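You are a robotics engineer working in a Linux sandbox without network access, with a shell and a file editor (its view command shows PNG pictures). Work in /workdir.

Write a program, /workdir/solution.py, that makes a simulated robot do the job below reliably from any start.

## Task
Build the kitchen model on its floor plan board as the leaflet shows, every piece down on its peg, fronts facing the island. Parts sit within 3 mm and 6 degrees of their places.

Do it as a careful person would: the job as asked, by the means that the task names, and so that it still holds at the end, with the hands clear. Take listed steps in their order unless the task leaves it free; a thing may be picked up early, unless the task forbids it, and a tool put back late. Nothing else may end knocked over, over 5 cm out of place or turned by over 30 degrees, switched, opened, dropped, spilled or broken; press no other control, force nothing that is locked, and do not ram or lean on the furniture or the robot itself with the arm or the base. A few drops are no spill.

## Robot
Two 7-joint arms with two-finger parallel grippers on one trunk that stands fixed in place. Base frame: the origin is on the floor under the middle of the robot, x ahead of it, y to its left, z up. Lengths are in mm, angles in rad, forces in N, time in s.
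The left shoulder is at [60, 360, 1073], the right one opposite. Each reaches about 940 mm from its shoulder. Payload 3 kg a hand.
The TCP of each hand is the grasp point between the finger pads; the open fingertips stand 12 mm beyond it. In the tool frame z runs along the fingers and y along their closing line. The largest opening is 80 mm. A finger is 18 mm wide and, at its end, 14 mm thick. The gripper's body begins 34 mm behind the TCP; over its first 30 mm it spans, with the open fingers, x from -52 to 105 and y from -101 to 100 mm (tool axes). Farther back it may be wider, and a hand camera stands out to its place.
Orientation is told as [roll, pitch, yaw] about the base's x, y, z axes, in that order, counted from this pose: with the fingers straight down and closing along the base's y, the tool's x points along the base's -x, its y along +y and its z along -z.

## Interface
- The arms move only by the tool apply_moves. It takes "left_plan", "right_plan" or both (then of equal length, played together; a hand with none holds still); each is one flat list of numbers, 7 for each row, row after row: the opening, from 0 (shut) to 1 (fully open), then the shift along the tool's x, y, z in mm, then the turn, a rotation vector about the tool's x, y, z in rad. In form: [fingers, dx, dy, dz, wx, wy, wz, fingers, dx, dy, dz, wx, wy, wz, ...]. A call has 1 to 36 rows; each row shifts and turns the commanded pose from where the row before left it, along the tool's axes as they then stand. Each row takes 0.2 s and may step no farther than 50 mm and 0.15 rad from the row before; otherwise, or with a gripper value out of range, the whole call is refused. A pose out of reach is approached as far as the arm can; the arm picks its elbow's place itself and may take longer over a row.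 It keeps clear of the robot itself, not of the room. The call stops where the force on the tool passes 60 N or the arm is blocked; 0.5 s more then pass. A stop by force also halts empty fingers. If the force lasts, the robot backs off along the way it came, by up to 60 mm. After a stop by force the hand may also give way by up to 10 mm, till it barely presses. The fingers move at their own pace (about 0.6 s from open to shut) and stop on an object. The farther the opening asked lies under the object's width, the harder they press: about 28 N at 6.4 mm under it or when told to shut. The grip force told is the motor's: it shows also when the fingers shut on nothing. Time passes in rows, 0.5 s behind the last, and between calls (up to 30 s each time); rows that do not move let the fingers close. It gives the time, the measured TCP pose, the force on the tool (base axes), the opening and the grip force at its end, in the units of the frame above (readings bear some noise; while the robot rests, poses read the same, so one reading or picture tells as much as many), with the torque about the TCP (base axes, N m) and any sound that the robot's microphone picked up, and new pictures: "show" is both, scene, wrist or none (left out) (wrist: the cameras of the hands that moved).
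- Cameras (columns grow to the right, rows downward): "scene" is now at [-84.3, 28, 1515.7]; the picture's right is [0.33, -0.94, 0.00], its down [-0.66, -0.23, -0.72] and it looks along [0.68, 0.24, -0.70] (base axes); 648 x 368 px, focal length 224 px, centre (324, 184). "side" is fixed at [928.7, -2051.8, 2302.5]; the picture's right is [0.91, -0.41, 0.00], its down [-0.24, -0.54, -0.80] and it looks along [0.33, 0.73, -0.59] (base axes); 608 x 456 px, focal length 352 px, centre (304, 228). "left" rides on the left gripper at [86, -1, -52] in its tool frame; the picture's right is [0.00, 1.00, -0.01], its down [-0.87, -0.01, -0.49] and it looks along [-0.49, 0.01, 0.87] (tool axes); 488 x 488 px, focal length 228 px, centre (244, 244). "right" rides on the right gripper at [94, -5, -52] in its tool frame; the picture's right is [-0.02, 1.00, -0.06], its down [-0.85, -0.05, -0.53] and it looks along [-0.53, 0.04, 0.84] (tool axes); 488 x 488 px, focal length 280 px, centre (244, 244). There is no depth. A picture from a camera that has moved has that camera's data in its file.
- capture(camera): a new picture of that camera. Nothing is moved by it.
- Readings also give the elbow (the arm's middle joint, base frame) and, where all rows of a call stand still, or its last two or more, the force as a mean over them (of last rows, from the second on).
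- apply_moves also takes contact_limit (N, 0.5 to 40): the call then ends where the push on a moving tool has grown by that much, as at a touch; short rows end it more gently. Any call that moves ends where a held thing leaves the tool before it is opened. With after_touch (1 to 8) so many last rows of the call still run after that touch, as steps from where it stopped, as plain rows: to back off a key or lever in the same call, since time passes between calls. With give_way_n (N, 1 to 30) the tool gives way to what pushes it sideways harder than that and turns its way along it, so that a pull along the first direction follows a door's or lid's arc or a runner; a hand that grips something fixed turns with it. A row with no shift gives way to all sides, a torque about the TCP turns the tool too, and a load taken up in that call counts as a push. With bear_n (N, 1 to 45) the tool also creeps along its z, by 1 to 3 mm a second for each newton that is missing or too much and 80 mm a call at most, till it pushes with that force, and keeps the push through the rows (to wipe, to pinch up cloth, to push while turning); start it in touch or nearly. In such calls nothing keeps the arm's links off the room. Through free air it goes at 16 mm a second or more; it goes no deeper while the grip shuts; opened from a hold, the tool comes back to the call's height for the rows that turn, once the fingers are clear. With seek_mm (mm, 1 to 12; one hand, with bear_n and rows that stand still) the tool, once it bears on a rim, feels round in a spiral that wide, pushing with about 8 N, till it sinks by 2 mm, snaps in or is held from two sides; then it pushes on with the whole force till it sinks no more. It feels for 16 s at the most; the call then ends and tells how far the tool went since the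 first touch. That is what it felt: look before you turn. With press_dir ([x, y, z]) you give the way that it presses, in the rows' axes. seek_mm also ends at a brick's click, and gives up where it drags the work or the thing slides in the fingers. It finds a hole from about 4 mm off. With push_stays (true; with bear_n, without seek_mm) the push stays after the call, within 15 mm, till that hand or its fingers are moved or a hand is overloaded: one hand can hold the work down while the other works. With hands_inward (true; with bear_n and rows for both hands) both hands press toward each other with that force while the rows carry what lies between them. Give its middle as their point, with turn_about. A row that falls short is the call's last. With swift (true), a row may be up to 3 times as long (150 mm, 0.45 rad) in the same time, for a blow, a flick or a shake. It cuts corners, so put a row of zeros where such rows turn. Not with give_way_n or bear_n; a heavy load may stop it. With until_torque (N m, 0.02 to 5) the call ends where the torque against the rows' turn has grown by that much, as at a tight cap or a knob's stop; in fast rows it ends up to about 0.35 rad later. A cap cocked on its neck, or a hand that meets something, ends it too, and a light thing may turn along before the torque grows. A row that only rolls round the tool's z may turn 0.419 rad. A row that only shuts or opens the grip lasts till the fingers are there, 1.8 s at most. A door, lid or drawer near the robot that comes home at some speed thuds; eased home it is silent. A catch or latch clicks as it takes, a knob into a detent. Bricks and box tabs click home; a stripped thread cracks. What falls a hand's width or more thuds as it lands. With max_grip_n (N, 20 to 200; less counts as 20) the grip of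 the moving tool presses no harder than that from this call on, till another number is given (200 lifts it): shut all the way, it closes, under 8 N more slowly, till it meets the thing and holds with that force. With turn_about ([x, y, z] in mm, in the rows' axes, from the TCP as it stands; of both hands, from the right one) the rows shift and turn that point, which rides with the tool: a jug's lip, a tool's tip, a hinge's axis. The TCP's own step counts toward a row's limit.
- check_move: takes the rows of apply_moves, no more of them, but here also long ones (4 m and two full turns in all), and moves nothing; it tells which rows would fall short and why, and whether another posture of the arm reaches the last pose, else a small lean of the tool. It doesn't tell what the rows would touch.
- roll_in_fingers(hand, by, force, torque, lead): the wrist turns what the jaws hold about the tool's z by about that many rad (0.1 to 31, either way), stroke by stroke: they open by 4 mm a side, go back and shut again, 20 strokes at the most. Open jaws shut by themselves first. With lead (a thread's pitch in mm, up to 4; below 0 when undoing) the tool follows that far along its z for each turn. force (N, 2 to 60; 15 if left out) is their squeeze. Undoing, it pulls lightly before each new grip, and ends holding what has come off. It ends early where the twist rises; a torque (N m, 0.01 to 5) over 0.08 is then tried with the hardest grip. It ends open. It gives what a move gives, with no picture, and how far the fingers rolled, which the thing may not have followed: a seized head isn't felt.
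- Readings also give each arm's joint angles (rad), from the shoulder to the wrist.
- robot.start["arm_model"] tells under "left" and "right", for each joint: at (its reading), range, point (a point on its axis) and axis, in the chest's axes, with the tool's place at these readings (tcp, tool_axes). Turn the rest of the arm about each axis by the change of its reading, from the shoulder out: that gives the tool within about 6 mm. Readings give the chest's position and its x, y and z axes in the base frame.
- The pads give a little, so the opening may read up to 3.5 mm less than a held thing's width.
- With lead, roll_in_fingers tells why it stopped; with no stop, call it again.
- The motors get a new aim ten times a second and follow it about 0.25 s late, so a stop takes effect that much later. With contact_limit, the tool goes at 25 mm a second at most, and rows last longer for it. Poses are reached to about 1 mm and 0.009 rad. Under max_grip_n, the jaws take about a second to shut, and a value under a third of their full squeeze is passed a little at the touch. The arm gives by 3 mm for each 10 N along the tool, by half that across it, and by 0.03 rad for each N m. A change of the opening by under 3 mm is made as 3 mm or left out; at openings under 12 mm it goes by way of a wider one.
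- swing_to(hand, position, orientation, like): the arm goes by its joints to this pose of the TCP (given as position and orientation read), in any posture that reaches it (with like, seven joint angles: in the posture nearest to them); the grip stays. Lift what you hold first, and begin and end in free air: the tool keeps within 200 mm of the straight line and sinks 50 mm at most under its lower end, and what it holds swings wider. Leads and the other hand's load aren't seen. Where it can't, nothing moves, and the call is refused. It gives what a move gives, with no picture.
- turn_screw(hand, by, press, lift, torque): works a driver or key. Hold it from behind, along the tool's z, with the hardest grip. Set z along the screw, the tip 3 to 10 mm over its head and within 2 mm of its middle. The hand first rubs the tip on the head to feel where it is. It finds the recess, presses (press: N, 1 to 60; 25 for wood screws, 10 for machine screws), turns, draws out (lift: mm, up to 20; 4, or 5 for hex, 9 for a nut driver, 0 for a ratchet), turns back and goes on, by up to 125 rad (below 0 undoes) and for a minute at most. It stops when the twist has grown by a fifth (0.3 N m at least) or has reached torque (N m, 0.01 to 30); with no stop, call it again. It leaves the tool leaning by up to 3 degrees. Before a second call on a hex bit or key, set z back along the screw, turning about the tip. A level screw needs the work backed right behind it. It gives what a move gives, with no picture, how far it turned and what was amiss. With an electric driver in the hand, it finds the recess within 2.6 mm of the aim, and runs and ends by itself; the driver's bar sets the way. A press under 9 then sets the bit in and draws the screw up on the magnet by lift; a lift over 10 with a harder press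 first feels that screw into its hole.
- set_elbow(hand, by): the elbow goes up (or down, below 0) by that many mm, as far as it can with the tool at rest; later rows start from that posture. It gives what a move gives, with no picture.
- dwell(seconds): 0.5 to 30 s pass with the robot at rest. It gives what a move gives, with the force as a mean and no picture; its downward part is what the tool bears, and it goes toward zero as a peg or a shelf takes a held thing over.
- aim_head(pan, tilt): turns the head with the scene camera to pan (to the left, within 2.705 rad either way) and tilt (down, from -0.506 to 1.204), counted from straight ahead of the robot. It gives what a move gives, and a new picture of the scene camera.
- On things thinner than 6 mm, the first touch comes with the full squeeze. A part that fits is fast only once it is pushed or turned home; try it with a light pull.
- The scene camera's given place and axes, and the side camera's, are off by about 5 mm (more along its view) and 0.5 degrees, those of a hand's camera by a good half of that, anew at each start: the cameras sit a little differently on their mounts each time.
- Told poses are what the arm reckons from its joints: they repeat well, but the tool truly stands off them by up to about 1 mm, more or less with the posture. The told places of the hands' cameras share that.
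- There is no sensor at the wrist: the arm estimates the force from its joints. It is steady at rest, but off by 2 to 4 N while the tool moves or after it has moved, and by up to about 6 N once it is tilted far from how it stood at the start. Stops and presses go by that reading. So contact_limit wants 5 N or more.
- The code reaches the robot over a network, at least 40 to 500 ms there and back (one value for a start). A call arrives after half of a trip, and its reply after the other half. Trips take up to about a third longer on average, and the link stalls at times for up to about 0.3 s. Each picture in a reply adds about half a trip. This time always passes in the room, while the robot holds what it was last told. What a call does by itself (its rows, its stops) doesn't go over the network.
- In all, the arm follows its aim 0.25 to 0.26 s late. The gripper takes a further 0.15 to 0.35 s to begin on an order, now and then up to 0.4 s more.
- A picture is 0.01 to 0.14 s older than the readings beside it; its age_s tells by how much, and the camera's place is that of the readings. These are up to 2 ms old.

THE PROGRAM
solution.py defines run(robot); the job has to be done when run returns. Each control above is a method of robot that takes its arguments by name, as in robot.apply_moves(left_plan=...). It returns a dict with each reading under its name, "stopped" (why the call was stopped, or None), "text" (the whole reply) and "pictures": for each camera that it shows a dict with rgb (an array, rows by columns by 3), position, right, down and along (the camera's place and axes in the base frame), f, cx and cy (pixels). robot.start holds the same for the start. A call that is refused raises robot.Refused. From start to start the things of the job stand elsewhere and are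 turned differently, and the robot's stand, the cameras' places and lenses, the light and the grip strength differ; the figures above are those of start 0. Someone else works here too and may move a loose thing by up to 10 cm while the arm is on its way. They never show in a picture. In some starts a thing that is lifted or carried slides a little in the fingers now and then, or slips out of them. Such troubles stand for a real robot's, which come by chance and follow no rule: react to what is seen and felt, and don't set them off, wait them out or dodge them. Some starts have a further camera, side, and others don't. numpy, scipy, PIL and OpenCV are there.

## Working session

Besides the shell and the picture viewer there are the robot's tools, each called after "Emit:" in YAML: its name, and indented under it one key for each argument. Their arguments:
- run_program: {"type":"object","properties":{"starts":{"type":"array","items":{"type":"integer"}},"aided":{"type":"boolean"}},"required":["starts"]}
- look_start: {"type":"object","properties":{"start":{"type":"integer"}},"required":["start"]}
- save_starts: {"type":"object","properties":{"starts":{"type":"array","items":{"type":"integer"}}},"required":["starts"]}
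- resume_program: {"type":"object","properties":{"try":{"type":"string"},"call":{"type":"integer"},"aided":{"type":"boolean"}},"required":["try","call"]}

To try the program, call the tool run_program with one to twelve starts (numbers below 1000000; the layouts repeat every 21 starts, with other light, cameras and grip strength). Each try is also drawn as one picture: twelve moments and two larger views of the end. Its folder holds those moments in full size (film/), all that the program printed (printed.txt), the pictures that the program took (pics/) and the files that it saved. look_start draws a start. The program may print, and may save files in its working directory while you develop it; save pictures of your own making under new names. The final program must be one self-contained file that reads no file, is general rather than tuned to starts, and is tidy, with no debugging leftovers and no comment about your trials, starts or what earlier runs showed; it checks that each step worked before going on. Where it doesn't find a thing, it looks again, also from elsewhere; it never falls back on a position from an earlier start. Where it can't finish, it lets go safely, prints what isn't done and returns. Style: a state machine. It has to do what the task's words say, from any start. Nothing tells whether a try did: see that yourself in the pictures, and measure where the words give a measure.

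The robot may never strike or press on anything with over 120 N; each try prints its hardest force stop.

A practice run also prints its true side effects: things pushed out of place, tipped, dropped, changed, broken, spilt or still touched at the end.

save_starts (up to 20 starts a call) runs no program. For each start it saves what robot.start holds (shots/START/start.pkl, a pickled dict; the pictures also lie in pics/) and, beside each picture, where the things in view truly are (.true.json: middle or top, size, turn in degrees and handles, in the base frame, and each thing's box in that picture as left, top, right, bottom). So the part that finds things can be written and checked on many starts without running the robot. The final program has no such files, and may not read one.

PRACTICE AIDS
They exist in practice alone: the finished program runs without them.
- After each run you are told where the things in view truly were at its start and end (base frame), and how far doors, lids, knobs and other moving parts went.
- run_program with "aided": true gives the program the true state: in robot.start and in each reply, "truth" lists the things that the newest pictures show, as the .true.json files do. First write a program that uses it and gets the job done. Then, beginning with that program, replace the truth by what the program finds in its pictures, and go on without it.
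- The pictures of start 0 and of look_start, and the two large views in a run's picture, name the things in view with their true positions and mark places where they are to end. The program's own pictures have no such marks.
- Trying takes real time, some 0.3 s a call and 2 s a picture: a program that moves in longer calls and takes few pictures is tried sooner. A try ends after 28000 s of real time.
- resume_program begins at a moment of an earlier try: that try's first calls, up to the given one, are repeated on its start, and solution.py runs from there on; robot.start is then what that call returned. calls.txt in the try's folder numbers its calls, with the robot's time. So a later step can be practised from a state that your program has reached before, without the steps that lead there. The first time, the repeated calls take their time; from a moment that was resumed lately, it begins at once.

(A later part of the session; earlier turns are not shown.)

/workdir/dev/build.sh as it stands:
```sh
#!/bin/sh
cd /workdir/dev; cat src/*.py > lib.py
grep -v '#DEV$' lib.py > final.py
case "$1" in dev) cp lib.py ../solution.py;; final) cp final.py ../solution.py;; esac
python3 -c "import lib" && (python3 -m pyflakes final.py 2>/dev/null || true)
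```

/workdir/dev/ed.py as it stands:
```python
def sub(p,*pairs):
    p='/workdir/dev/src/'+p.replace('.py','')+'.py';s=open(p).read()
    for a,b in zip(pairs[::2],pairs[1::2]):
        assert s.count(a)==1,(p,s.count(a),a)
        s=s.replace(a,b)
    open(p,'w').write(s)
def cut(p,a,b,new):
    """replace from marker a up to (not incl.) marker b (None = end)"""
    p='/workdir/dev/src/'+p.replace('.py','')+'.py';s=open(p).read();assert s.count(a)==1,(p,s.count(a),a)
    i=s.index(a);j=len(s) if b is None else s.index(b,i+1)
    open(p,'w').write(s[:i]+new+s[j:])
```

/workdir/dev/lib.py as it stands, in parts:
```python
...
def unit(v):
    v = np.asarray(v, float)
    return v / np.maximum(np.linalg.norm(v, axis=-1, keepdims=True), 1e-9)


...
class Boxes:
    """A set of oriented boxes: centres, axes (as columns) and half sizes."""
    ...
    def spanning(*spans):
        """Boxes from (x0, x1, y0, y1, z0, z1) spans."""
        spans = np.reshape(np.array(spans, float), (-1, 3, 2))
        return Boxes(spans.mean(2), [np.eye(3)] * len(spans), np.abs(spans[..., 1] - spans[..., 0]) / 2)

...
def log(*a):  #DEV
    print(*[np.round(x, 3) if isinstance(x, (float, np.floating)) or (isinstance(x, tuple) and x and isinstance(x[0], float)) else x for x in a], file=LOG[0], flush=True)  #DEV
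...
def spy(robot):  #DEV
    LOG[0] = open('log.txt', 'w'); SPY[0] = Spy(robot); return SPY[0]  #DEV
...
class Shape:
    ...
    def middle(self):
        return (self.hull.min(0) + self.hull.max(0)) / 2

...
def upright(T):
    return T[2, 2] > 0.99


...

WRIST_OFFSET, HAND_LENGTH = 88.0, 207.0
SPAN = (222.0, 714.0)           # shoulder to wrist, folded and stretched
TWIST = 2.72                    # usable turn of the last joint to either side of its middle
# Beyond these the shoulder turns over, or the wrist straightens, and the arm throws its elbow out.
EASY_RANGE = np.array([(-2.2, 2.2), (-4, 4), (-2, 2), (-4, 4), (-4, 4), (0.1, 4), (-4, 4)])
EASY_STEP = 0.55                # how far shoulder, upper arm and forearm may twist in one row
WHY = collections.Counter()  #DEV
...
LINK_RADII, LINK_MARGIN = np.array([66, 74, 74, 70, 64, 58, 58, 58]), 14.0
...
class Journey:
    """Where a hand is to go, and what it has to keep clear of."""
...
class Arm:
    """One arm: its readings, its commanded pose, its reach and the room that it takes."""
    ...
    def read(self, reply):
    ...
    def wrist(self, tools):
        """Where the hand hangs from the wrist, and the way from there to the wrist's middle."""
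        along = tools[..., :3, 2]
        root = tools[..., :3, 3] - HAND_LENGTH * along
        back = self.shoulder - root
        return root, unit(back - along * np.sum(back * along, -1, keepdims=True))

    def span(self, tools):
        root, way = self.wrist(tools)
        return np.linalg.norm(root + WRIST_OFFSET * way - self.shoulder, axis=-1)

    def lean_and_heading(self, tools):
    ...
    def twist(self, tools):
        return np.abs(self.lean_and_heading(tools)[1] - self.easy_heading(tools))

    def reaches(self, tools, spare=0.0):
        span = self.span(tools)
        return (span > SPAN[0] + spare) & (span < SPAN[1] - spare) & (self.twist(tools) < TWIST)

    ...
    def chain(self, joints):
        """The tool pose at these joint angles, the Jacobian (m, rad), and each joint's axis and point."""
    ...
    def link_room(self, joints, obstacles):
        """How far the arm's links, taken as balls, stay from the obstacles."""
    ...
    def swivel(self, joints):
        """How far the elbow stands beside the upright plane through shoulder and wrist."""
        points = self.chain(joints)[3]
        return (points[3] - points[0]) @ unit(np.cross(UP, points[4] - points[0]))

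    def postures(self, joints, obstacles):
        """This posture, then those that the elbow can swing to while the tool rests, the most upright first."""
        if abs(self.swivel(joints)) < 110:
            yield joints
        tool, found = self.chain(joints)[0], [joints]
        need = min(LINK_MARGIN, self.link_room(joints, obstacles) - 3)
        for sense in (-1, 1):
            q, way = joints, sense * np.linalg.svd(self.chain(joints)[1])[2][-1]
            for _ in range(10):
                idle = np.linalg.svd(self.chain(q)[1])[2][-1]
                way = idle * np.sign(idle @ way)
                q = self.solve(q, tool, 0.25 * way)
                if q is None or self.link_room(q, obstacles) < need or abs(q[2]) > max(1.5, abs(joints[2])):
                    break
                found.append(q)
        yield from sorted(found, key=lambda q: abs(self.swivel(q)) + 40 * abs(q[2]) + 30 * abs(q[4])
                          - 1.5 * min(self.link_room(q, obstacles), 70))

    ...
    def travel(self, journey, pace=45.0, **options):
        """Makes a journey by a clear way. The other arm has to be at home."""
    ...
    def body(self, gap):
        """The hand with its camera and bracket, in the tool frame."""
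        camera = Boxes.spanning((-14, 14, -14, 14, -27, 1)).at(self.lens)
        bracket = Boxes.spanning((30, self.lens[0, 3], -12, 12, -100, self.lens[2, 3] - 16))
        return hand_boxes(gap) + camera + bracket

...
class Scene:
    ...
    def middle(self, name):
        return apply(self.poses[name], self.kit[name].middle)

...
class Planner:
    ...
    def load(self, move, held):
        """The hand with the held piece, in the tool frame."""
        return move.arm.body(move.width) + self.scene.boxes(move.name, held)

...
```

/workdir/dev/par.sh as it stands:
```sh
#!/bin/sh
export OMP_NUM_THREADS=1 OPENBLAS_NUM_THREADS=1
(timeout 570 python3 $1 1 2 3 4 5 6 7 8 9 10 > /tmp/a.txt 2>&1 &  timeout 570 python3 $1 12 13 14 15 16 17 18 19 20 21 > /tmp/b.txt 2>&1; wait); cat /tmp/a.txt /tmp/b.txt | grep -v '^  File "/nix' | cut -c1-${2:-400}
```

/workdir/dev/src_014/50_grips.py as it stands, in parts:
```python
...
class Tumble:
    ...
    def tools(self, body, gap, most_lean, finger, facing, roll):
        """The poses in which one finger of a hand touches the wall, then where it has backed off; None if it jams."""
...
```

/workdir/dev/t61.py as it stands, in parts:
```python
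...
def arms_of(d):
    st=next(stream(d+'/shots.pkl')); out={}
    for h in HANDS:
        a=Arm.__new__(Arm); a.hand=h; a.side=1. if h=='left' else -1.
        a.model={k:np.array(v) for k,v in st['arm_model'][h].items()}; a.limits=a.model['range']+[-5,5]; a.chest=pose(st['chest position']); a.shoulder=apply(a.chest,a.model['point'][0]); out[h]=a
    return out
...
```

Emit:
run_program:
  starts: [13,9,6]
  aided: true

```text
start 13: the program ran to its end; ended at 1522 s after 901 calls; force stops 0; side effects: none; picture: runs/035_start13/film.png
truly, at the start (base frame, mm): floor plan board middle [549.0, 107.0, 759.0], turned 153.0 degrees; corner block middle [440.0, 517.0, 767.0], turned 112.0 degrees; narrow cabinet block middle [496.0, -252.0, 767.0], turned -16.0 degrees; drawer block middle [384.0, -231.0, 767.0], turned 26.0 degrees; dishwasher block middle [653.0, 430.0, 767.0], turned -126.0 degrees; sink block middle [355.0, 412.0, 767.0], turned -103.0 degrees; wide cabinet block middle [420.0, -164.0, 767.0], turned -127.0 degrees; microwave block middle [350.0, 138.0, 797.0], turned 5.0 degrees; fridge block middle [382.0, 253.0, 797.0], turned -159.0 degrees; oven block middle [370.0, 350.0, 797.0], turned -156.0 degrees; pantry block middle [436.0, 442.0, 797.0], turned -55.0 degrees; cupboard wall block middle [639.0, 338.0, 762.0], turned -169.0 degrees; island block middle [600.0, -268.0, 766.0], turned 108.0 degrees; model island slab middle [559.0, -122.0, 753.0], turned -80.0 degrees; hob block middle [636.0, -126.0, 750.0], turned -82.0 degrees; model stool piece middle [480.0, -315.0, 763.0], turned 25.0 degrees
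truly, at the end (base frame, mm): floor plan board middle [549.0, 107.0, 759.0], turned 153.0 degrees; corner block middle [440.0, 517.0, 767.0], turned 112.0 degrees; narrow cabinet block middle [496.0, -252.0, 767.0], turned -16.0 degrees; drawer block middle [384.0, -231.0, 767.0], turned 26.0 degrees; dishwasher block middle [653.0, 430.0, 767.0], turned -126.0 degrees; sink block middle [355.0, 412.0, 767.0], turned -103.0 degrees; wide cabinet block middle [420.0, -164.0, 767.0], turned -127.0 degrees; microwave block middle [350.0, 138.0, 797.0], turned 5.0 degrees; fridge block middle [382.0, 253.0, 797.0], turned -159.0 degrees; oven block middle [370.0, 350.0, 797.0], turned -156.0 degrees; pantry block middle [436.0, 442.0, 797.0], turned -55.0 degrees; cupboard wall block middle [639.0, 338.0, 762.0], turned -169.0 degrees; island block middle [600.0, -268.0, 766.0], turned 108.0 degrees; model island slab middle [559.0, -122.0, 753.0], turned -80.0 degrees; hob block middle [636.0, -126.0, 750.0], turned -82.0 degrees; model bowl piece middle [436.0, -211.0, 752.0], turned -158.0 degrees

start 9: the program crashed; ended at 1139 s after 643 calls; force stops 0; side effects: none; picture: runs/035_start9/film.png
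truly, at the start (base frame, mm): floor plan board middle [508.0, 50.0, 759.0], turned -84.0 degrees; corner block middle [340.0, 115.0, 768.0], turned 18.0 degrees; narrow cabinet block middle [358.0, 388.0, 768.0], turned 16.0 degrees; drawer block middle [325.0, -159.0, 768.0], turned 104.0 degrees; dishwasher block middle [560.0, -147.0, 768.0], turned 114.0 degrees; sink block middle [500.0, -153.0, 768.0], turned 20.0 degrees; wide cabinet block middle [571.0, -257.0, 768.0], turned 55.0 degrees; microwave block middle [331.0, 188.0, 802.0], turned 10.0 degrees; fridge block middle [651.0, 438.0, 802.0], turned 20.0 degrees; oven block middle [342.0, 467.0, 802.0], turned -170.0 degrees; pantry block middle [452.0, 403.0, 802.0], turned 168.0 degrees; cupboard wall block middle [513.0, 306.0, 802.0], turned -12.0 degrees; island block middle [353.0, -281.0, 767.0], turned -63.0 degrees; model island slab middle [448.0, -248.0, 752.0], turned -2.0 degrees; hob block middle [554.0, -372.0, 748.0], turned -145.0 degrees; model bowl piece middle [662.0, 50.0, 752.0], turned -156.0 degrees
truly, at the end (base frame, mm): floor plan board middle [508.0, 50.0, 759.0], turned -84.0 degrees; corner block middle [340.0, 115.0, 768.0], turned 18.0 degrees; narrow cabinet block middle [358.0, 388.0, 768.0], turned 16.0 degrees; drawer block middle [325.0, -159.0, 768.0], turned 104.0 degrees; dishwasher block middle [560.0, -147.0, 768.0], turned 114.0 degrees; sink block middle [500.0, -153.0, 768.0], turned 20.0 degrees; wide cabinet block middle [571.0, -257.0, 768.0], turned 55.0 degrees; microwave block middle [331.0, 188.0, 802.0], turned 10.0 degrees; fridge block middle [651.0, 438.0, 802.0], turned 20.0 degrees; oven block middle [342.0, 467.0, 802.0], turned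 -170.0 degrees; pantry block middle [452.0, 403.0, 802.0], turned 168.0 degrees; cupboard wall block middle [513.0, 306.0, 802.0], turned -12.0 degrees; island block middle [353.0, -281.0, 767.0], turned -63.0 degrees; model island slab middle [448.0, -248.0, 752.0], turned -2.0 degrees; hob block middle [554.0, -372.0, 748.0], turned -145.0 degrees; model bowl piece middle [662.0, 50.0, 752.0], turned -156.0 degrees
Traceback (most recent call last):
  File "solution.py", line 3190, in run
    look.visit(arm, tool)
    ~~~~~~~~~~^^^^^^^^^^^
  File "solution.py", line 2138, in visit
    arm.travel(Journey(tool, arm.body(FULL_GAP), self.scene.things() + self.scene.headroom()))
    ~~~~~~~~~~^^^^^^^^^^^^^^^^^^^^^^^^^^^^^^^^^^^^^^^^^^^^^^^^^^^^^^^^^^^^^^^^^^^^^^^^^^^^^^^^
  File "solution.py", line 1606, in travel
    self.take_posture(legs[0][0])
    ~~~~~~~~~~~~~~~~~^^^^^^^^^^^^
  File "solution.py", line 1585, in take_posture
    self.read(self.robot.swing_to(hand=self.hand, position=self.aim[:3, 3].tolist(),
              ~~~~~~~~~~~~~~~~~~~^^^^^^^^^^^^^^^^^^^^^^^^^^^^^^^^^^^^^^^^^^^^^^^^^^^
  File "solution.py", line 227, in f
    s.n += 1; rep = v(**kw); s.note(rep); s.cam = kw.get('camera'); return rep  #DEV
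                    ~^^^^^^
Refused: it found no way there; nothing moved

start 6: the program crashed; ended at 487 s after 276 calls; force stops 0; side effects: none; picture: runs/035_start6/film.png
truly, at the start (base frame, mm): floor plan board middle [520.0, 83.0, 746.0], turned -91.0 degrees; corner block middle [337.0, -279.0, 756.0], turned 14.0 degrees; narrow cabinet block middle [458.0, -167.0, 756.0], turned -177.0 degrees; drawer block middle [385.0, 554.0, 756.0], turned 70.0 degrees; dishwasher block middle [549.0, -289.0, 756.0], turned 48.0 degrees; sink block middle [361.0, 430.0, 756.0], turned 157.0 degrees; wide cabinet block middle [352.0, -114.0, 756.0], turned -13.0 degrees; microwave block middle [507.0, 529.0, 789.0], turned 171.0 degrees; fridge block middle [778.0, 289.0, 789.0], turned -96.0 degrees; oven block middle [349.0, 240.0, 789.0], turned -62.0 degrees; pantry block middle [502.0, 324.0, 789.0], turned -58.0 degrees; cupboard wall block middle [611.0, 471.0, 789.0], turned 45.0 degrees; island block middle [449.0, -295.0, 754.0], turned -24.0 degrees; model island slab middle [573.0, -121.0, 739.0], turned 152.0 degrees; hob block middle [363.0, -207.0, 736.0], turned 32.0 degrees; model bowl piece middle [598.0, -197.0, 739.0], turned -20.0 degrees
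truly, at the end (base frame, mm): floor plan board middle [520.0, 83.0, 746.0], turned -91.0 degrees; corner block middle [337.0, -279.0, 756.0], turned 14.0 degrees; narrow cabinet block middle [458.0, -167.0, 756.0], turned -177.0 degrees; drawer block middle [385.0, 554.0, 756.0], turned 70.0 degrees; dishwasher block middle [549.0, -289.0, 756.0], turned 48.0 degrees; sink block middle [361.0, 430.0, 756.0], turned 157.0 degrees; wide cabinet block middle [352.0, -114.0, 756.0], turned -13.0 degrees; microwave block middle [507.0, 529.0, 789.0], turned 171.0 degrees; fridge block middle [778.0, 289.0, 789.0], turned -96.0 degrees; oven block middle [349.0, 240.0, 789.0], turned -62.0 degrees; pantry block middle [502.0, 324.0, 789.0], turned -58.0 degrees; cupboard wall block middle [611.0, 471.0, 789.0], turned 45.0 degrees; island block middle [449.0, -295.0, 754.0], turned -24.0 degrees; model island slab middle [573.0, -121.0, 739.0], turned 152.0 degrees; hob block middle [363.0, -207.0, 736.0], turned 32.0 degrees; model bowl piece middle [598.0, -197.0, 739.0], turned -20.0 degrees
Traceback (most recent call last):
  File "solution.py", line 3190, in run
    look.visit(arm, tool)
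    ~~~~~~~~~~^^^^^^^^^^^
  File "solution.py", line 2138, in visit
    arm.travel(Journey(tool, arm.body(FULL_GAP), self.scene.things() + self.scene.headroom()))
    ~~~~~~~~~~^^^^^^^^^^^^^^^^^^^^^^^^^^^^^^^^^^^^^^^^^^^^^^^^^^^^^^^^^^^^^^^^^^^^^^^^^^^^^^^^
  File "solution.py", line 1606, in travel
    self.take_posture(legs[0][0])
    ~~~~~~~~~~~~~~~~~^^^^^^^^^^^^
  File "solution.py", line 1585, in take_posture
    self.read(self.robot.swing_to(hand=self.hand, position=self.aim[:3, 3].tolist(),
              ~~~~~~~~~~~~~~~~~~~^^^^^^^^^^^^^^^^^^^^^^^^^^^^^^^^^^^^^^^^^^^^^^^^^^^
  File "solution.py", line 227, in f
    s.n += 1; rep = v(**kw); s.note(rep); s.cam = kw.get('camera'); return rep  #DEV
                    ~^^^^^^
Refused: it found no way there; nothing moved
```

```bash
cd /workdir/dev; sh build.sh final; grep -h -E "LEANT|HARDSTOP|TROUBLE|REMARK" ../runs/035_*/log.txt | cut -c1-60 | sort | uniq -c | sort -rn | head; grep -c "^visit" ../runs/035_*/log.txt; python3 t61.py 035 | head -12; python3 - <<'E'
import pickle,numpy as np
R=pickle.load(open('/tmp/R035.pkl','rb'))
print(np.histogram([m['P'][:,5].min() for m in R],[-1,0,.05,.1,.15,.2,.3,.5,4])[0])
E
```

```text
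../runs/035_start13/log.txt:29
../runs/035_start6/log.txt:6
../runs/035_start9/log.txt:10
587 [  1.81   8.36  15.24  63.76  80.   125.67]
art9 642 l rows 20 20 err 126 q0 [-0.72 -0.92  1.36  2.71  1.7   1.27 -0.46] pred [-0.65 -1.53  1.62  2.17  2.04  0.99 -2.03] real [-0.72 -1.09  1.81  2.13  1.85  0.63 -2.18] step 0.10 
art9 404 r rows 13 13 err 115 q0 [-1.76  0.95  1.6   2.73 -1.76  0.54  0.14] pred [-1.09  0.63  1.92  2.78 -1.13  0.76  1.93] real [-1.53  0.34  2.39  2.84 -0.75  0.49  1.69] step 0.17 
art6 74 r rows 14 14 err 81 q0 [-0.68 -1.38  1.39  2.81  1.98  1.7  -3.6 ] pred [-1.1  -1.67  1.43  2.64  1.46  1.46 -2.52] real [-1.06 -1.41  1.45  2.64  1.34  1.23 -2.49] step 0.09 
rt13 261 r rows 9 9 err 80 q0 [ 1.43 -1.42 -1.64  2.71 -2.16  1.01 -1.27] pred [ 1.86 -1.62 -1.48  2.8  -1.89  1.45  0.  ] real [ 1.84 -1.38 -1.46  2.79 -1.79  1.24  0.05] step 0.17 
rt13 462 r rows 28 28 err 71 q0 [-1.12 -1.42  1.46  2.79  1.94  1.45 -3.64] pred [-0.87 -1.64  0.96  2.82  1.33  1.44 -0.07] real [-0.74 -1.47  0.94  2.84  1.23  1.24 -0.02] step 0.13 
rt13 560 r rows 4 4 err 70 q0 [-1.58  1.58  1.73  2.67 -1.74  1.23 -1.89] pred [-1.7   1.61  1.49  2.71 -1.95  1.1  -2.07] real [-1.68  1.39  1.49  2.7  -1.88  0.91 -2.  ] step 0.19 
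rt13 319 r rows 16 16 err 63 q0 [-0.38 -0.38  1.28  2.62  1.68  0.23 -0.34] pred [-0.91 -0.14  1.55  2.64  1.2   0.37 -1.59] real [-0.94 -0.34  1.57  2.62  1.36  0.55 -1.67] step 0.29 
art9 414 r rows 10 10 err 55 q0 [-0.67  0.92  1.32  1.8  -0.95  0.96 -1.68] pred [-1.54  0.26  1.54  2.55 -2.15  0.22  0.04] real [-1.58  0.43  1.57  2.59 -2.08  0.36 -0.13] step 0.29 
rt13 562 r rows 11 11 err 48 q0 [-1.68  1.39  1.49  2.7  -1.88  0.91 -2.  ] pred [-1.6   1.55  1.5   2.79 -1.68  1.02 -0.88] real [-1.59  1.41  1.51  2.79 -1.62  0.89 -0.87] step 0.13 
rt13 649 l rows 5 5 err 45 q0 [ 0.73 -0.22 -0.44  2.72 -1.45  0.33  0.22] pred [ 1.32 -0.16 -1.27  2.6  -0.01  0.22 -1.62] real [ 1.46 -0.28 -1.47  2.58 -0.43  0.25 -1.31] step 0.59 
art9 401 r rows 12 12 err 31 q0 [-0.59  0.56  1.45  2.21 -0.46  0.78  0.44] pred [-1.77  0.51  1.62  2.7  -1.68  0.15  0.26] real [-1.77  0.61  1.61  2.71 -1.69  0.23  0.22] step 0.20 
[  2   2  15 105  57  93 141 172]
```

```bash
cd /workdir/dev; tail -n 4 ../runs/035_start6/log.txt ../runs/035_start9/log.txt | cut -c1-200; cat > t67.py <<'E'
from t61 import *
A=arms_of('../runs/032_start118')
for r in ('035','032'):
  R=pickle.load(open(f'/tmp/R{r}.pkl','rb'))
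  for m in R:
    a=A[m['hand']]; s=np.array([a.swivel(q) for q in m['P']])*a.side; m['sw']=s[np.abs(s).argmax()]; m['ez']=min(a.chain(q)[3][3][2] for q in m['P'])-1073
  for m in sorted(R,key=lambda m:-m['err'])[:11]:
    a=A[m['hand']]
    print(m['d'][-4:],m['n'],m['hand'][0],'err %.0f swivel(out+) %.0f elbow z %.0f'%(m['err'],m['sw'],m['ez']),'pred elbow',a.chain(m['P'][-1])[3][3].round(),'real',a.chain(m['q1'])[3][3].round(),'tool',m['way'][-1][:3,3].round())
  print(np.percentile([m['sw'] for m in R],[0,1,5,50,95,99,100]),np.percentile([m['ez'] for m in R],[0,1,5,50]))
  for d in ('start6','start9'):
    L=[m for m in R if m['d'].endswith(d)]
    if L and r=='035': m=L[-1]; print('last',m['n'],m['hand'],m['q1'],A[m['hand']].chain(m['q1'])[3][3])
E
python3 t67.py
```

```text
==> ../runs/035_start6/log.txt <==
no way False [ 402.28 -266.29  979.23] [ 309.35 -125.38 1006.79] [-2.05  1.05  1.94  2.91 -0.9   0.73 -1.01]
visit the right arm has no clear way [ 309.35 -125.38 1006.79  -71.3  -156.35  -11.16]
no way False [ 402.28 -266.29  979.23] [475.29 -76.16 917.22] [-2.05  1.05  1.94  2.91 -0.9   0.73 -1.01]
visit the right arm has no clear way [475.29 -76.16 917.22  73.03 138.42  49.13]

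==> ../runs/035_start9/log.txt <==
swing left [ 0.25 -0.7   0.62  2.55  0.05  1.35 -0.29] [ 0.24 -0.71  0.63  2.55  0.07  1.35 -0.3 ] [0.57 0.01] t: 1123.3
swing left [ 0.02 -0.45  0.68  2.72  1.42  0.78 -0.41] [-0.13 -0.25  0.84  2.71  1.35  0.62 -0.42] [0.3  0.01] t: 1130.6
swing left [-0.36 -0.73  1.03  2.72  1.57  1.06 -0.43] [-0.54 -0.49  1.22  2.71  1.51  0.87 -0.47] [0.16 0.  ] t: 1132.1
swing left [-0.74 -1.    1.38  2.71  1.72  1.34 -0.45] [-0.72 -0.92  1.36  2.71  1.7   1.27 -0.46] [0.53 0.  ] t: 1133.6
art9 642 l err 126 swivel(out+) -279 elbow z 10 pred elbow [-141.  103. 1083.] real [-103.  108. 1202.] tool [ 346. -209.  933.]
art9 404 r err 115 swivel(out+) 257 elbow z 187 pred elbow [ 203. -469. 1346.] real [ 118. -406. 1391.] tool [284. -53. 920.]
art6 74 r err 81 swivel(out+) -315 elbow z -20 pred elbow [ -10.  -42. 1053.] real [ -19.  -49. 1134.] tool [ 461. -269.  941.]
rt13 261 r err 80 swivel(out+) 321 elbow z -10 pred elbow [ 229. -640. 1063.] real [ 221. -635. 1143.] tool [ 408. -140.  927.]
rt13 462 r err 71 swivel(out+) -322 elbow z 24 pred elbow [ -93.  -73. 1097.] real [-123. -102. 1155.] tool [ 408. -258. 1085.]
rt13 560 r err 70 swivel(out+) 316 elbow z -18 pred elbow [ 100. -684. 1055.] real [ 107. -679. 1124.] tool [ 500. -279.  909.]
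rt13 319 r err 63 swivel(out+) -111 elbow z 293 pred elbow [  99. -275. 1386.] real [  64. -226. 1370.] tool [ 440. -114.  901.]
art9 414 r err 55 swivel(out+) 175 elbow z 176 pred elbow [ 145. -440. 1378.] real [ 142. -492. 1360.] tool [ 531. -288.  932.]
rt13 562 r err 48 swivel(out+) 320 elbow z -1 pred elbow [ 133. -678. 1072.] real [ 137. -674. 1120.] tool [ 424. -190.  916.]
rt13 649 l err 45 swivel(out+) 47 elbow z 316 pred elbow [ 130.  405. 1389.] real [ 132.  449. 1379.] tool [563. 316. 957.]
art9 401 r err 31 swivel(out+) 203 elbow z 254 pred elbow [ 110. -525. 1350.] real [ 106. -551. 1334.] tool [ 490. -283.  939.]
[-322.07 -299.76 -241.18   -3.87  235.67  308.2   321.34] [-19.63  22.96 111.57 272.09]
last 275 right [-2.05  1.05  1.94  2.91 -0.9   0.73 -1.01] [   8.35 -625.76 1255.65]
last 642 left [-0.72 -1.09  1.81  2.13  1.85  0.63 -2.18] [-103.36  108.33 1202.17]
art9 669 r err 38 swivel(out+) -211 elbow z 3 pred elbow [  31.  -35. 1076.] real [  30.  -37. 1113.] tool [ 501.  292. 1001.]
rt13 595 r err 38 swivel(out+) 105 elbow z 156 pred elbow [ 186. -376. 1374.] real [ 214. -396. 1358.] tool [324.  -5. 963.]
art9 672 r err 32 swivel(out+) -196 elbow z -17 pred elbow [  18.  -39. 1116.] real [  28.  -44. 1146.] tool [481. 259. 913.]
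rt18 321 l err 31 swivel(out+) -286 elbow z 19 pred elbow [  24.  148. 1319.] real [  21.  173. 1338.] tool [394. 350. 924.]
art9 653 r err 27 swivel(out+) -94 elbow z 312 pred elbow [  85. -276. 1387.] real [  79. -250. 1380.] tool [ 582. -277. 1024.]
art3 197 l err 25 swivel(out+) 18 elbow z 266 pred elbow [ 249.  374. 1339.] real [ 249.  399. 1336.] tool [590. 317. 903.]
rt18 224 l err 22 swivel(out+) -136 elbow z 185 pred elbow [ 144.  189. 1338.] real [ 139.  171. 1327.] tool [608. 291. 959.]
art3 121 l err 20 swivel(out+) -106 elbow z 269 pred elbow [ 190.  228. 1342.] real [ 182.  211. 1337.] tool [ 681.   58. 1014.]
art9 667 r err 19 swivel(out+) -213 elbow z 23 pred elbow [   1.  -44. 1132.] real [   0.  -49. 1151.] tool [ 381.  249. 1026.]
t118 499 r err 18 swivel(out+) 64 elbow z 310 pred elbow [ 137. -375. 1390.] real [ 146. -390. 1386.] tool [454. -80. 978.]
rt51 513 r err 17 swivel(out+) 281 elbow z 156 pred elbow [-101. -598. 1229.] real [ -93. -609. 1219.] tool [ 334. -448. 1040.]
[-292.39 -211.76 -108.66    6.25   83.05  141.    280.85] [-16.53  83.39 127.94 249.99]
```

```bash
cd /workdir/dev; grep -n "reaches(" src/*.py | cut -c1-190; python3 - <<'E'
from ed import *
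sub('40_arm','''WRIST_OFFSET, HAND_LENGTH = 88.0, 207.0
''','''UPPER_ARM, FOREARM, WRIST_OFFSET, HAND_LENGTH = 327.0, 393.0, 88.0, 207.0
FOREARM_KINK = 0.21             # between the forearm's axis and the line from elbow to wrist
''')
sub('40_arm','''TWIST = 2.72  ''','''LEAST_BEND = 0.15
TWIST = 2.72  ''')
sub('40_arm','''    def span(self, tools):
        root, way = self.wrist(tools)
        return np.linalg.norm(root + WRIST_OFFSET * way - self.shoulder, axis=-1)
''','''    def outreach(self, tools):
        """The way from the shoulder to the wrist's middle."""
        root, way = self.wrist(tools)
        return root + WRIST_OFFSET * way - self.shoulder

    def span(self, tools):
        return np.linalg.norm(self.outreach(tools), axis=-1)

    def bend(self, tools):
        """The sine of the angle by which the hand is bent down from the forearm's line, with the elbow upright."""
        out, span, along = unit(self.outreach(tools)), self.span(tools), tools[..., :3, 2]
        corner = np.arccos(np.clip((FOREARM ** 2 + span ** 2 - UPPER_ARM ** 2) / (2 * FOREARM * span), -1, 1))
        dip = corner + FOREARM_KINK - np.arcsin(out[..., 2])
        return -np.sum(along * unit(out * [1, 1, 0]), -1) * np.sin(dip) - along[..., 2] * np.cos(dip)
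''')
sub('40_arm','''        return (span > SPAN[0] + spare) & (span < SPAN[1] - spare) & (self.twist(tools) < TWIST)''',
'''        return ((span > SPAN[0] + spare) & (span < SPAN[1] - spare) & (self.twist(tools) < TWIST)
                & (self.bend(tools) > LEAST_BEND + spare / 100))''')
E
sh build.sh; cat > t68.py <<'E'
from t61 import *
A=arms_of('../runs/032_start118')
R=pickle.load(open('/tmp/R032.pkl','rb'))+pickle.load(open('/tmp/R035.pkl','rb'))
X=np.array([(A[m['hand']].bend(m['way'][-1]),m['q1'][5],m['q1'][4],A[m['hand']].swivel(m['q1'])) for m in R])
X=X[np.abs(X[:,3])<40]
for lo in np.arange(-.2,.6,.1):
    s=X[(X[:,0]>lo)&(X[:,0]<=lo+.1)]
    if len(s): print('%.1f'%lo,len(s),'q6',np.percentile(s[:,1],[0,50,100]),'|q5|',np.percentile(abs(s[:,2]),[0,50,100]))
E
python3 t68.py; sh par.sh t11.py 200
```

```text
src/40_arm.py:156:    def reaches(self, tools, spare=0.0):
src/40_arm.py:401:        tools = tools[facing & ahead & (np.linalg.norm(leans, axis=1) < 0.7) & self.reaches(tools, 10)][:600]
src/50_grips.py:70:    return np.where(clear & (tools[:, 2, 2] < -0.25) & arm.reaches(tools), costs, np.inf)
src/50_grips.py:118:        usable[usable] = arm.reaches(tools[usable]) & arm.reaches(shifted(tools[usable], 50 * UP))
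src/65_plan.py:185:        return (hand.gap(things) > -0.5 and move.arm.reaches(tool, -3)
src/65_plan.py:363:                usable = arm.reaches(tools).all(1) & (np.abs(np.diff(arm.lean_and_heading(tools)[1])).max(1) < 1)
-0.2 11 q6 [-0.13  0.12  0.27] |q5| [0.14 1.51 1.68]
-0.1 31 q6 [-0.01  0.2   0.58] |q5| [0.06 1.24 1.47]
0.0 42 q6 [0.01 0.16 0.56] |q5| [0.03 0.84 1.33]
0.1 45 q6 [0.11 0.24 0.54] |q5| [0.01 0.75 1.22]
0.2 42 q6 [0.21 0.31 0.68] |q5| [0.   0.47 1.13]
0.3 82 q6 [0.32 0.42 0.84] |q5| [0.   0.4  1.09]
0.4 98 q6 [0.42 0.52 0.9 ] |q5| [0.   0.36 0.96]
0.5 109 q6 [0.53 0.65 0.96] |q5| [0.01 0.36 0.9 ]
1 25 31 x x corn dish oven<sin wide micr<wal frid<wal SLIDE wall~ {'swings': 17, ('visit', True): 24} {7: 6, 3: 3, 2: 4, 1: 13}
2 25 14 micr<nar pant<nar narr draw sink frid<wid left<wal hob {'swings': 17, ('visit', True): 24} {4: 22, 2: 2, 7: 2}
3 21 14 frid<cor narr sink oven {'swings': 5, ('visit', True): 24} {1: 2, 3: 2, 7: 1}
4 22 20 oven<nar draw~<nar narr frid<wid slab {'swings': 18, ('visit', True): 24, 'limit': 2} {3: 4, 4: 46, 2: 2, 1: 2}
5 26 21 dish oven<wal pant<wal SLIDE wall~ wall micr slab<pan hob {'swings': 5, ('visit', True): 24} {7: 2}
6 21 15 micr<dra draw sink slab {'swings': 6, ('visit', True): 24} {1: 4}
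7 21 10 pant<nar narr sink micr {'swings': 5, ('visit', True): 24} {1: 2, 7: 2}
8 23 14 corn draw SLIDE wall~ wall hob {'swings': 1, ('visit', True): 24} {}
9 22 18 narr dish bowl<wal frid oven {'swings': 17, ('visit', True): 24} {2: 13, 1: 4, 3: 2}
10 19 13 draw wide wall~ {'swings': 18, ('visit', True): 24} {2: 3, 1: 2}
12 21 15 narr draw sink oven {'swings': 13, ('visit', True): 24} {}
13 24 19 pant<cor corn sink hob<wal SLIDE wall~ wall {'swings': 14, ('visit', True): 24} {1: 4, 7: 28, 2: 4}
14 25 18 oven<cor narr frid<wal SLIDE wall~ wall micr pant {'swings': 10, ('visit', True): 24} {1: 6, 4: 4}
15 22 15 narr draw dish wide slab {'swings': 28, ('visit', True): 24} {2: 2, 7: 14, 1: 10, 3: 3}
16 20 11 narr draw dish {'swings': 17, ('visit', True): 24} {1: 8, 7: 1}
17 18 9 pant {'swings': 21, ('visit', True): 23} {4: 41, 1: 2, 2: 24, 3: 9}
18 22 12 micr<cor draw wall~ oven pant hob {'swings': 13, ('visit', True): 24} {1: 11, 2: 7, 3: 4}
19 23 14 corn oven<nar pant<dra draw sink micr<wid wall~ {'swings': 9, ('visit', True): 24} {1: 6}
20 22 21 corn isla<wal SLIDE wall~ frid {'swings': 16, ('visit', True): 24} {1: 8, 7: 15, 2: 9}
21 27 27 sink wide micr<wal oven<wal pant<wal SLIDE wall~ wall frid hob {'swings': 5, ('visit', True): 24} {4: 2, 2: 1}
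```

```bash
cd /workdir/dev; python3 - <<'E'
from ed import *
sub('40_arm','''LEAST_BEND = 0.15
''','''LEAST_BEND = 0.1                # of the wrist; where it would straighten, the arm throws its elbow out
''')
sub('40_arm','''# Beyond these the shoulder turns over, or the wrist straightens, and the arm throws its elbow out.
EASY_RANGE = np.array([(-2.2, 2.2), (-4, 4), (-2, 2), (-4, 4), (-4, 4), (0.1, 4), (-4, 4)])
''','''EASY_RANGE = np.array([(-2.2, 2.2), (-4, 4), (-2, 2), (-4, 4), (-4, 4), (LEAST_BEND, 4), (-4, 4)])
EASY_SWIVEL = 210.0
''')
sub('40_arm','''LEAST_BEND + spare / 100))''','''LEAST_BEND + spare / 60))''')
sub('40_arm','''        need = min(LINK_MARGIN, self.link_room(joints, obstacles) - 3)
        for sense''','''        need, widest = min(LINK_MARGIN, self.link_room(joints, obstacles) - 3), max(EASY_SWIVEL, abs(self.swivel(joints)) + 20)
        for sense''')
sub('40_arm','''                if q is None or self.link_room(q, obstacles) < need or abs(q[2]) > max(1.5, abs(joints[2])):
''','''                if (q is None or self.link_room(q, obstacles) < need or abs(self.swivel(q)) > widest
                        or abs(q[2]) > max(1.5, abs(joints[2]))):
''')
sub('40_arm','''            self.read(self.robot.swing_to(hand=self.hand, position=self.aim[:3, 3].tolist(),
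                                          orientation=orientation.tolist(), like=like.tolist()))
''','''            try:
                self.read(self.robot.swing_to(hand=self.hand, position=self.aim[:3, 3].tolist(),
                                              orientation=orientation.tolist(), like=like.tolist()))
            except self.robot.Refused:
                log("REFUSED swing", self.joints, like)  #DEV
                return self.read(self.robot.set_elbow(hand=self.hand, by=30))
''')
E
sh build.sh; cat p3.sh; sh par.sh t11.py 200; cat > exp8.py <<'E'

def run(robot):
    robot = spy(robot)
    arm = Arm(robot, 'right')
    box = Boxes.spanning((250, 1000, -600, 600, 0, 880))
    log(arm.joints)
    arm.travel(Journey(arm.home, arm.body(80), box))
    log(arm.joints, arm.tool)
E
cat lib.py exp8.py > ../solution.py
```

```text
export OMP_NUM_THREADS=1 OPENBLAS_NUM_THREADS=1
(timeout 575 python3 $1 "$2" $4 > /tmp/a.txt 2>&1 &  timeout 575 python3 $1 "$3" $4 > /tmp/b.txt 2>&1; wait); cat /tmp/a.txt /tmp/b.txt | sed 's/  */ /g' | cut -c1-220
1 25 31 x x corn dish oven<sin wide micr<wal frid<wal SLIDE wall~ {'swings': 16, ('visit', True): 24} {7: 6, 3: 9, 1: 6, 2: 1}
2 25 14 micr<nar pant<nar narr draw sink frid<wid left<wal hob {'swings': 17, ('visit', True): 24} {4: 23, 7: 2}
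3 21 14 frid<cor narr sink oven {'swings': 5, ('visit', True): 24} {3: 2, 7: 1}
4 22 21 oven<nar draw~<nar narr frid<wid slab {'swings': 18, ('visit', True): 24, 'limit': 2} {3: 4, 4: 46}
5 26 20 dish oven<wal pant<wal SLIDE wall~ wall micr slab<pan hob {'swings': 5, ('visit', True): 24} {7: 2}
6 21 16 micr<dra draw sink slab {'swings': 6, ('visit', True): 24} {}
7 21 10 pant<nar narr sink micr {'swings': 5, ('visit', True): 24} {7: 2}
8 23 14 corn draw SLIDE wall~ wall hob {'swings': 5, ('visit', True): 24} {}
9 22 17 narr dish bowl<wal frid oven {'swings': 18, ('visit', True): 24} {3: 2, 2: 6, 1: 2}
10 19 13 draw wide wall~ {'swings': 18, ('visit', True): 24} {2: 2}
12 21 15 narr draw sink oven x x {'swings': 13, ('visit', True): 24} {7: 16, 1: 3, 3: 8}
13 24 20 pant<cor corn sink hob<wal SLIDE wall~ wall {'swings': 14, ('visit', True): 24} {7: 28, 2: 2}
14 25 20 oven<cor narr frid<wal SLIDE wall~ wall micr pant {'swings': 10, ('visit', True): 24} {4: 4}
15 21 14 narr draw wide slab {'swings': 25, ('visit', True): 24} {7: 10, 1: 3}
16 20 12 narr draw dish {'swings': 17, ('visit', True): 24} {1: 2, 7: 1}
17 18 10 pant x x x x {'swings': 17, ('visit', True): 23} {4: 41, 1: 2, 3: 6}
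18 22 13 micr<cor draw wall~ oven pant hob {'swings': 13, ('visit', True): 24} {1: 5, 3: 15}
19 23 14 corn oven<nar pant<dra draw sink micr<wid wall~ {'swings': 9, ('visit', True): 24} {}
20 22 23 corn isla<wal SLIDE wall~ frid {'swings': 15, ('visit', True): 24} {7: 15, 2: 1}
21 27 28 sink wide micr<wal oven<wal pant<wal SLIDE wall~ wall frid hob {'swings': 4, ('visit', True): 24} {4: 9}
```

Emit:
resume_program:
  try: "035_start6"
  call: 275

```text
start 6: the program crashed; ended at 487 s after 1 calls; force stops 0; side effects: none; picture: runs/036_start6/film.png
truly, at the start (base frame, mm): floor plan board middle [520.0, 83.0, 746.0], turned -91.0 degrees; corner block middle [337.0, -279.0, 756.0], turned 14.0 degrees; narrow cabinet block middle [458.0, -167.0, 756.0], turned -177.0 degrees; drawer block middle [385.0, 554.0, 756.0], turned 70.0 degrees; dishwasher block middle [549.0, -289.0, 756.0], turned 48.0 degrees; sink block middle [361.0, 430.0, 756.0], turned 157.0 degrees; wide cabinet block middle [352.0, -114.0, 756.0], turned -13.0 degrees; microwave block middle [507.0, 529.0, 789.0], turned 171.0 degrees; fridge block middle [778.0, 289.0, 789.0], turned -96.0 degrees; oven block middle [349.0, 240.0, 789.0], turned -62.0 degrees; pantry block middle [502.0, 324.0, 789.0], turned -58.0 degrees; cupboard wall block middle [611.0, 471.0, 789.0], turned 45.0 degrees; island block middle [449.0, -295.0, 754.0], turned -24.0 degrees; model island slab middle [573.0, -121.0, 739.0], turned 152.0 degrees; hob block middle [363.0, -207.0, 736.0], turned 32.0 degrees; model bowl piece middle [598.0, -197.0, 739.0], turned -20.0 degrees
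truly, at the end (base frame, mm): floor plan board middle [520.0, 83.0, 746.0], turned -91.0 degrees; corner block middle [337.0, -279.0, 756.0], turned 14.0 degrees; narrow cabinet block middle [458.0, -167.0, 756.0], turned -177.0 degrees; drawer block middle [385.0, 554.0, 756.0], turned 70.0 degrees; dishwasher block middle [549.0, -289.0, 756.0], turned 48.0 degrees; sink block middle [361.0, 430.0, 756.0], turned 157.0 degrees; wide cabinet block middle [352.0, -114.0, 756.0], turned -13.0 degrees; microwave block middle [507.0, 529.0, 789.0], turned 171.0 degrees; fridge block middle [778.0, 289.0, 789.0], turned -96.0 degrees; oven block middle [349.0, 240.0, 789.0], turned -62.0 degrees; pantry block middle [502.0, 324.0, 789.0], turned -58.0 degrees; cupboard wall block middle [611.0, 471.0, 789.0], turned 45.0 degrees; island block middle [449.0, -295.0, 754.0], turned -24.0 degrees; model island slab middle [573.0, -121.0, 739.0], turned 152.0 degrees; hob block middle [363.0, -207.0, 736.0], turned 32.0 degrees; model bowl piece middle [598.0, -197.0, 739.0], turned -20.0 degrees
Traceback (most recent call last):
  File "solution.py", line 3196, in run
    arm.travel(Journey(arm.home, arm.body(80), box))
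    ~~~~~~~~~~^^^^^^^^^^^^^^^^^^^^^^^^^^^^^^^^^^^^^^
  File "solution.py", line 1637, in travel
    raise NoWay(f"the {self.hand} arm has no clear way")
<run_path>.NoWay: the right arm has no clear way
```

```bash
cd /workdir/dev; sh build.sh final; cat ../runs/036_start6/log.txt | cut -c1-200
```

```text
[-2.05  1.05  1.94  2.91 -0.9   0.73 -1.01]
no way False [ 401.9 -266.1  979.3] [ 300. -340. 1400.] [-2.05  1.05  1.94  2.91 -0.9   0.73 -1.01]
```

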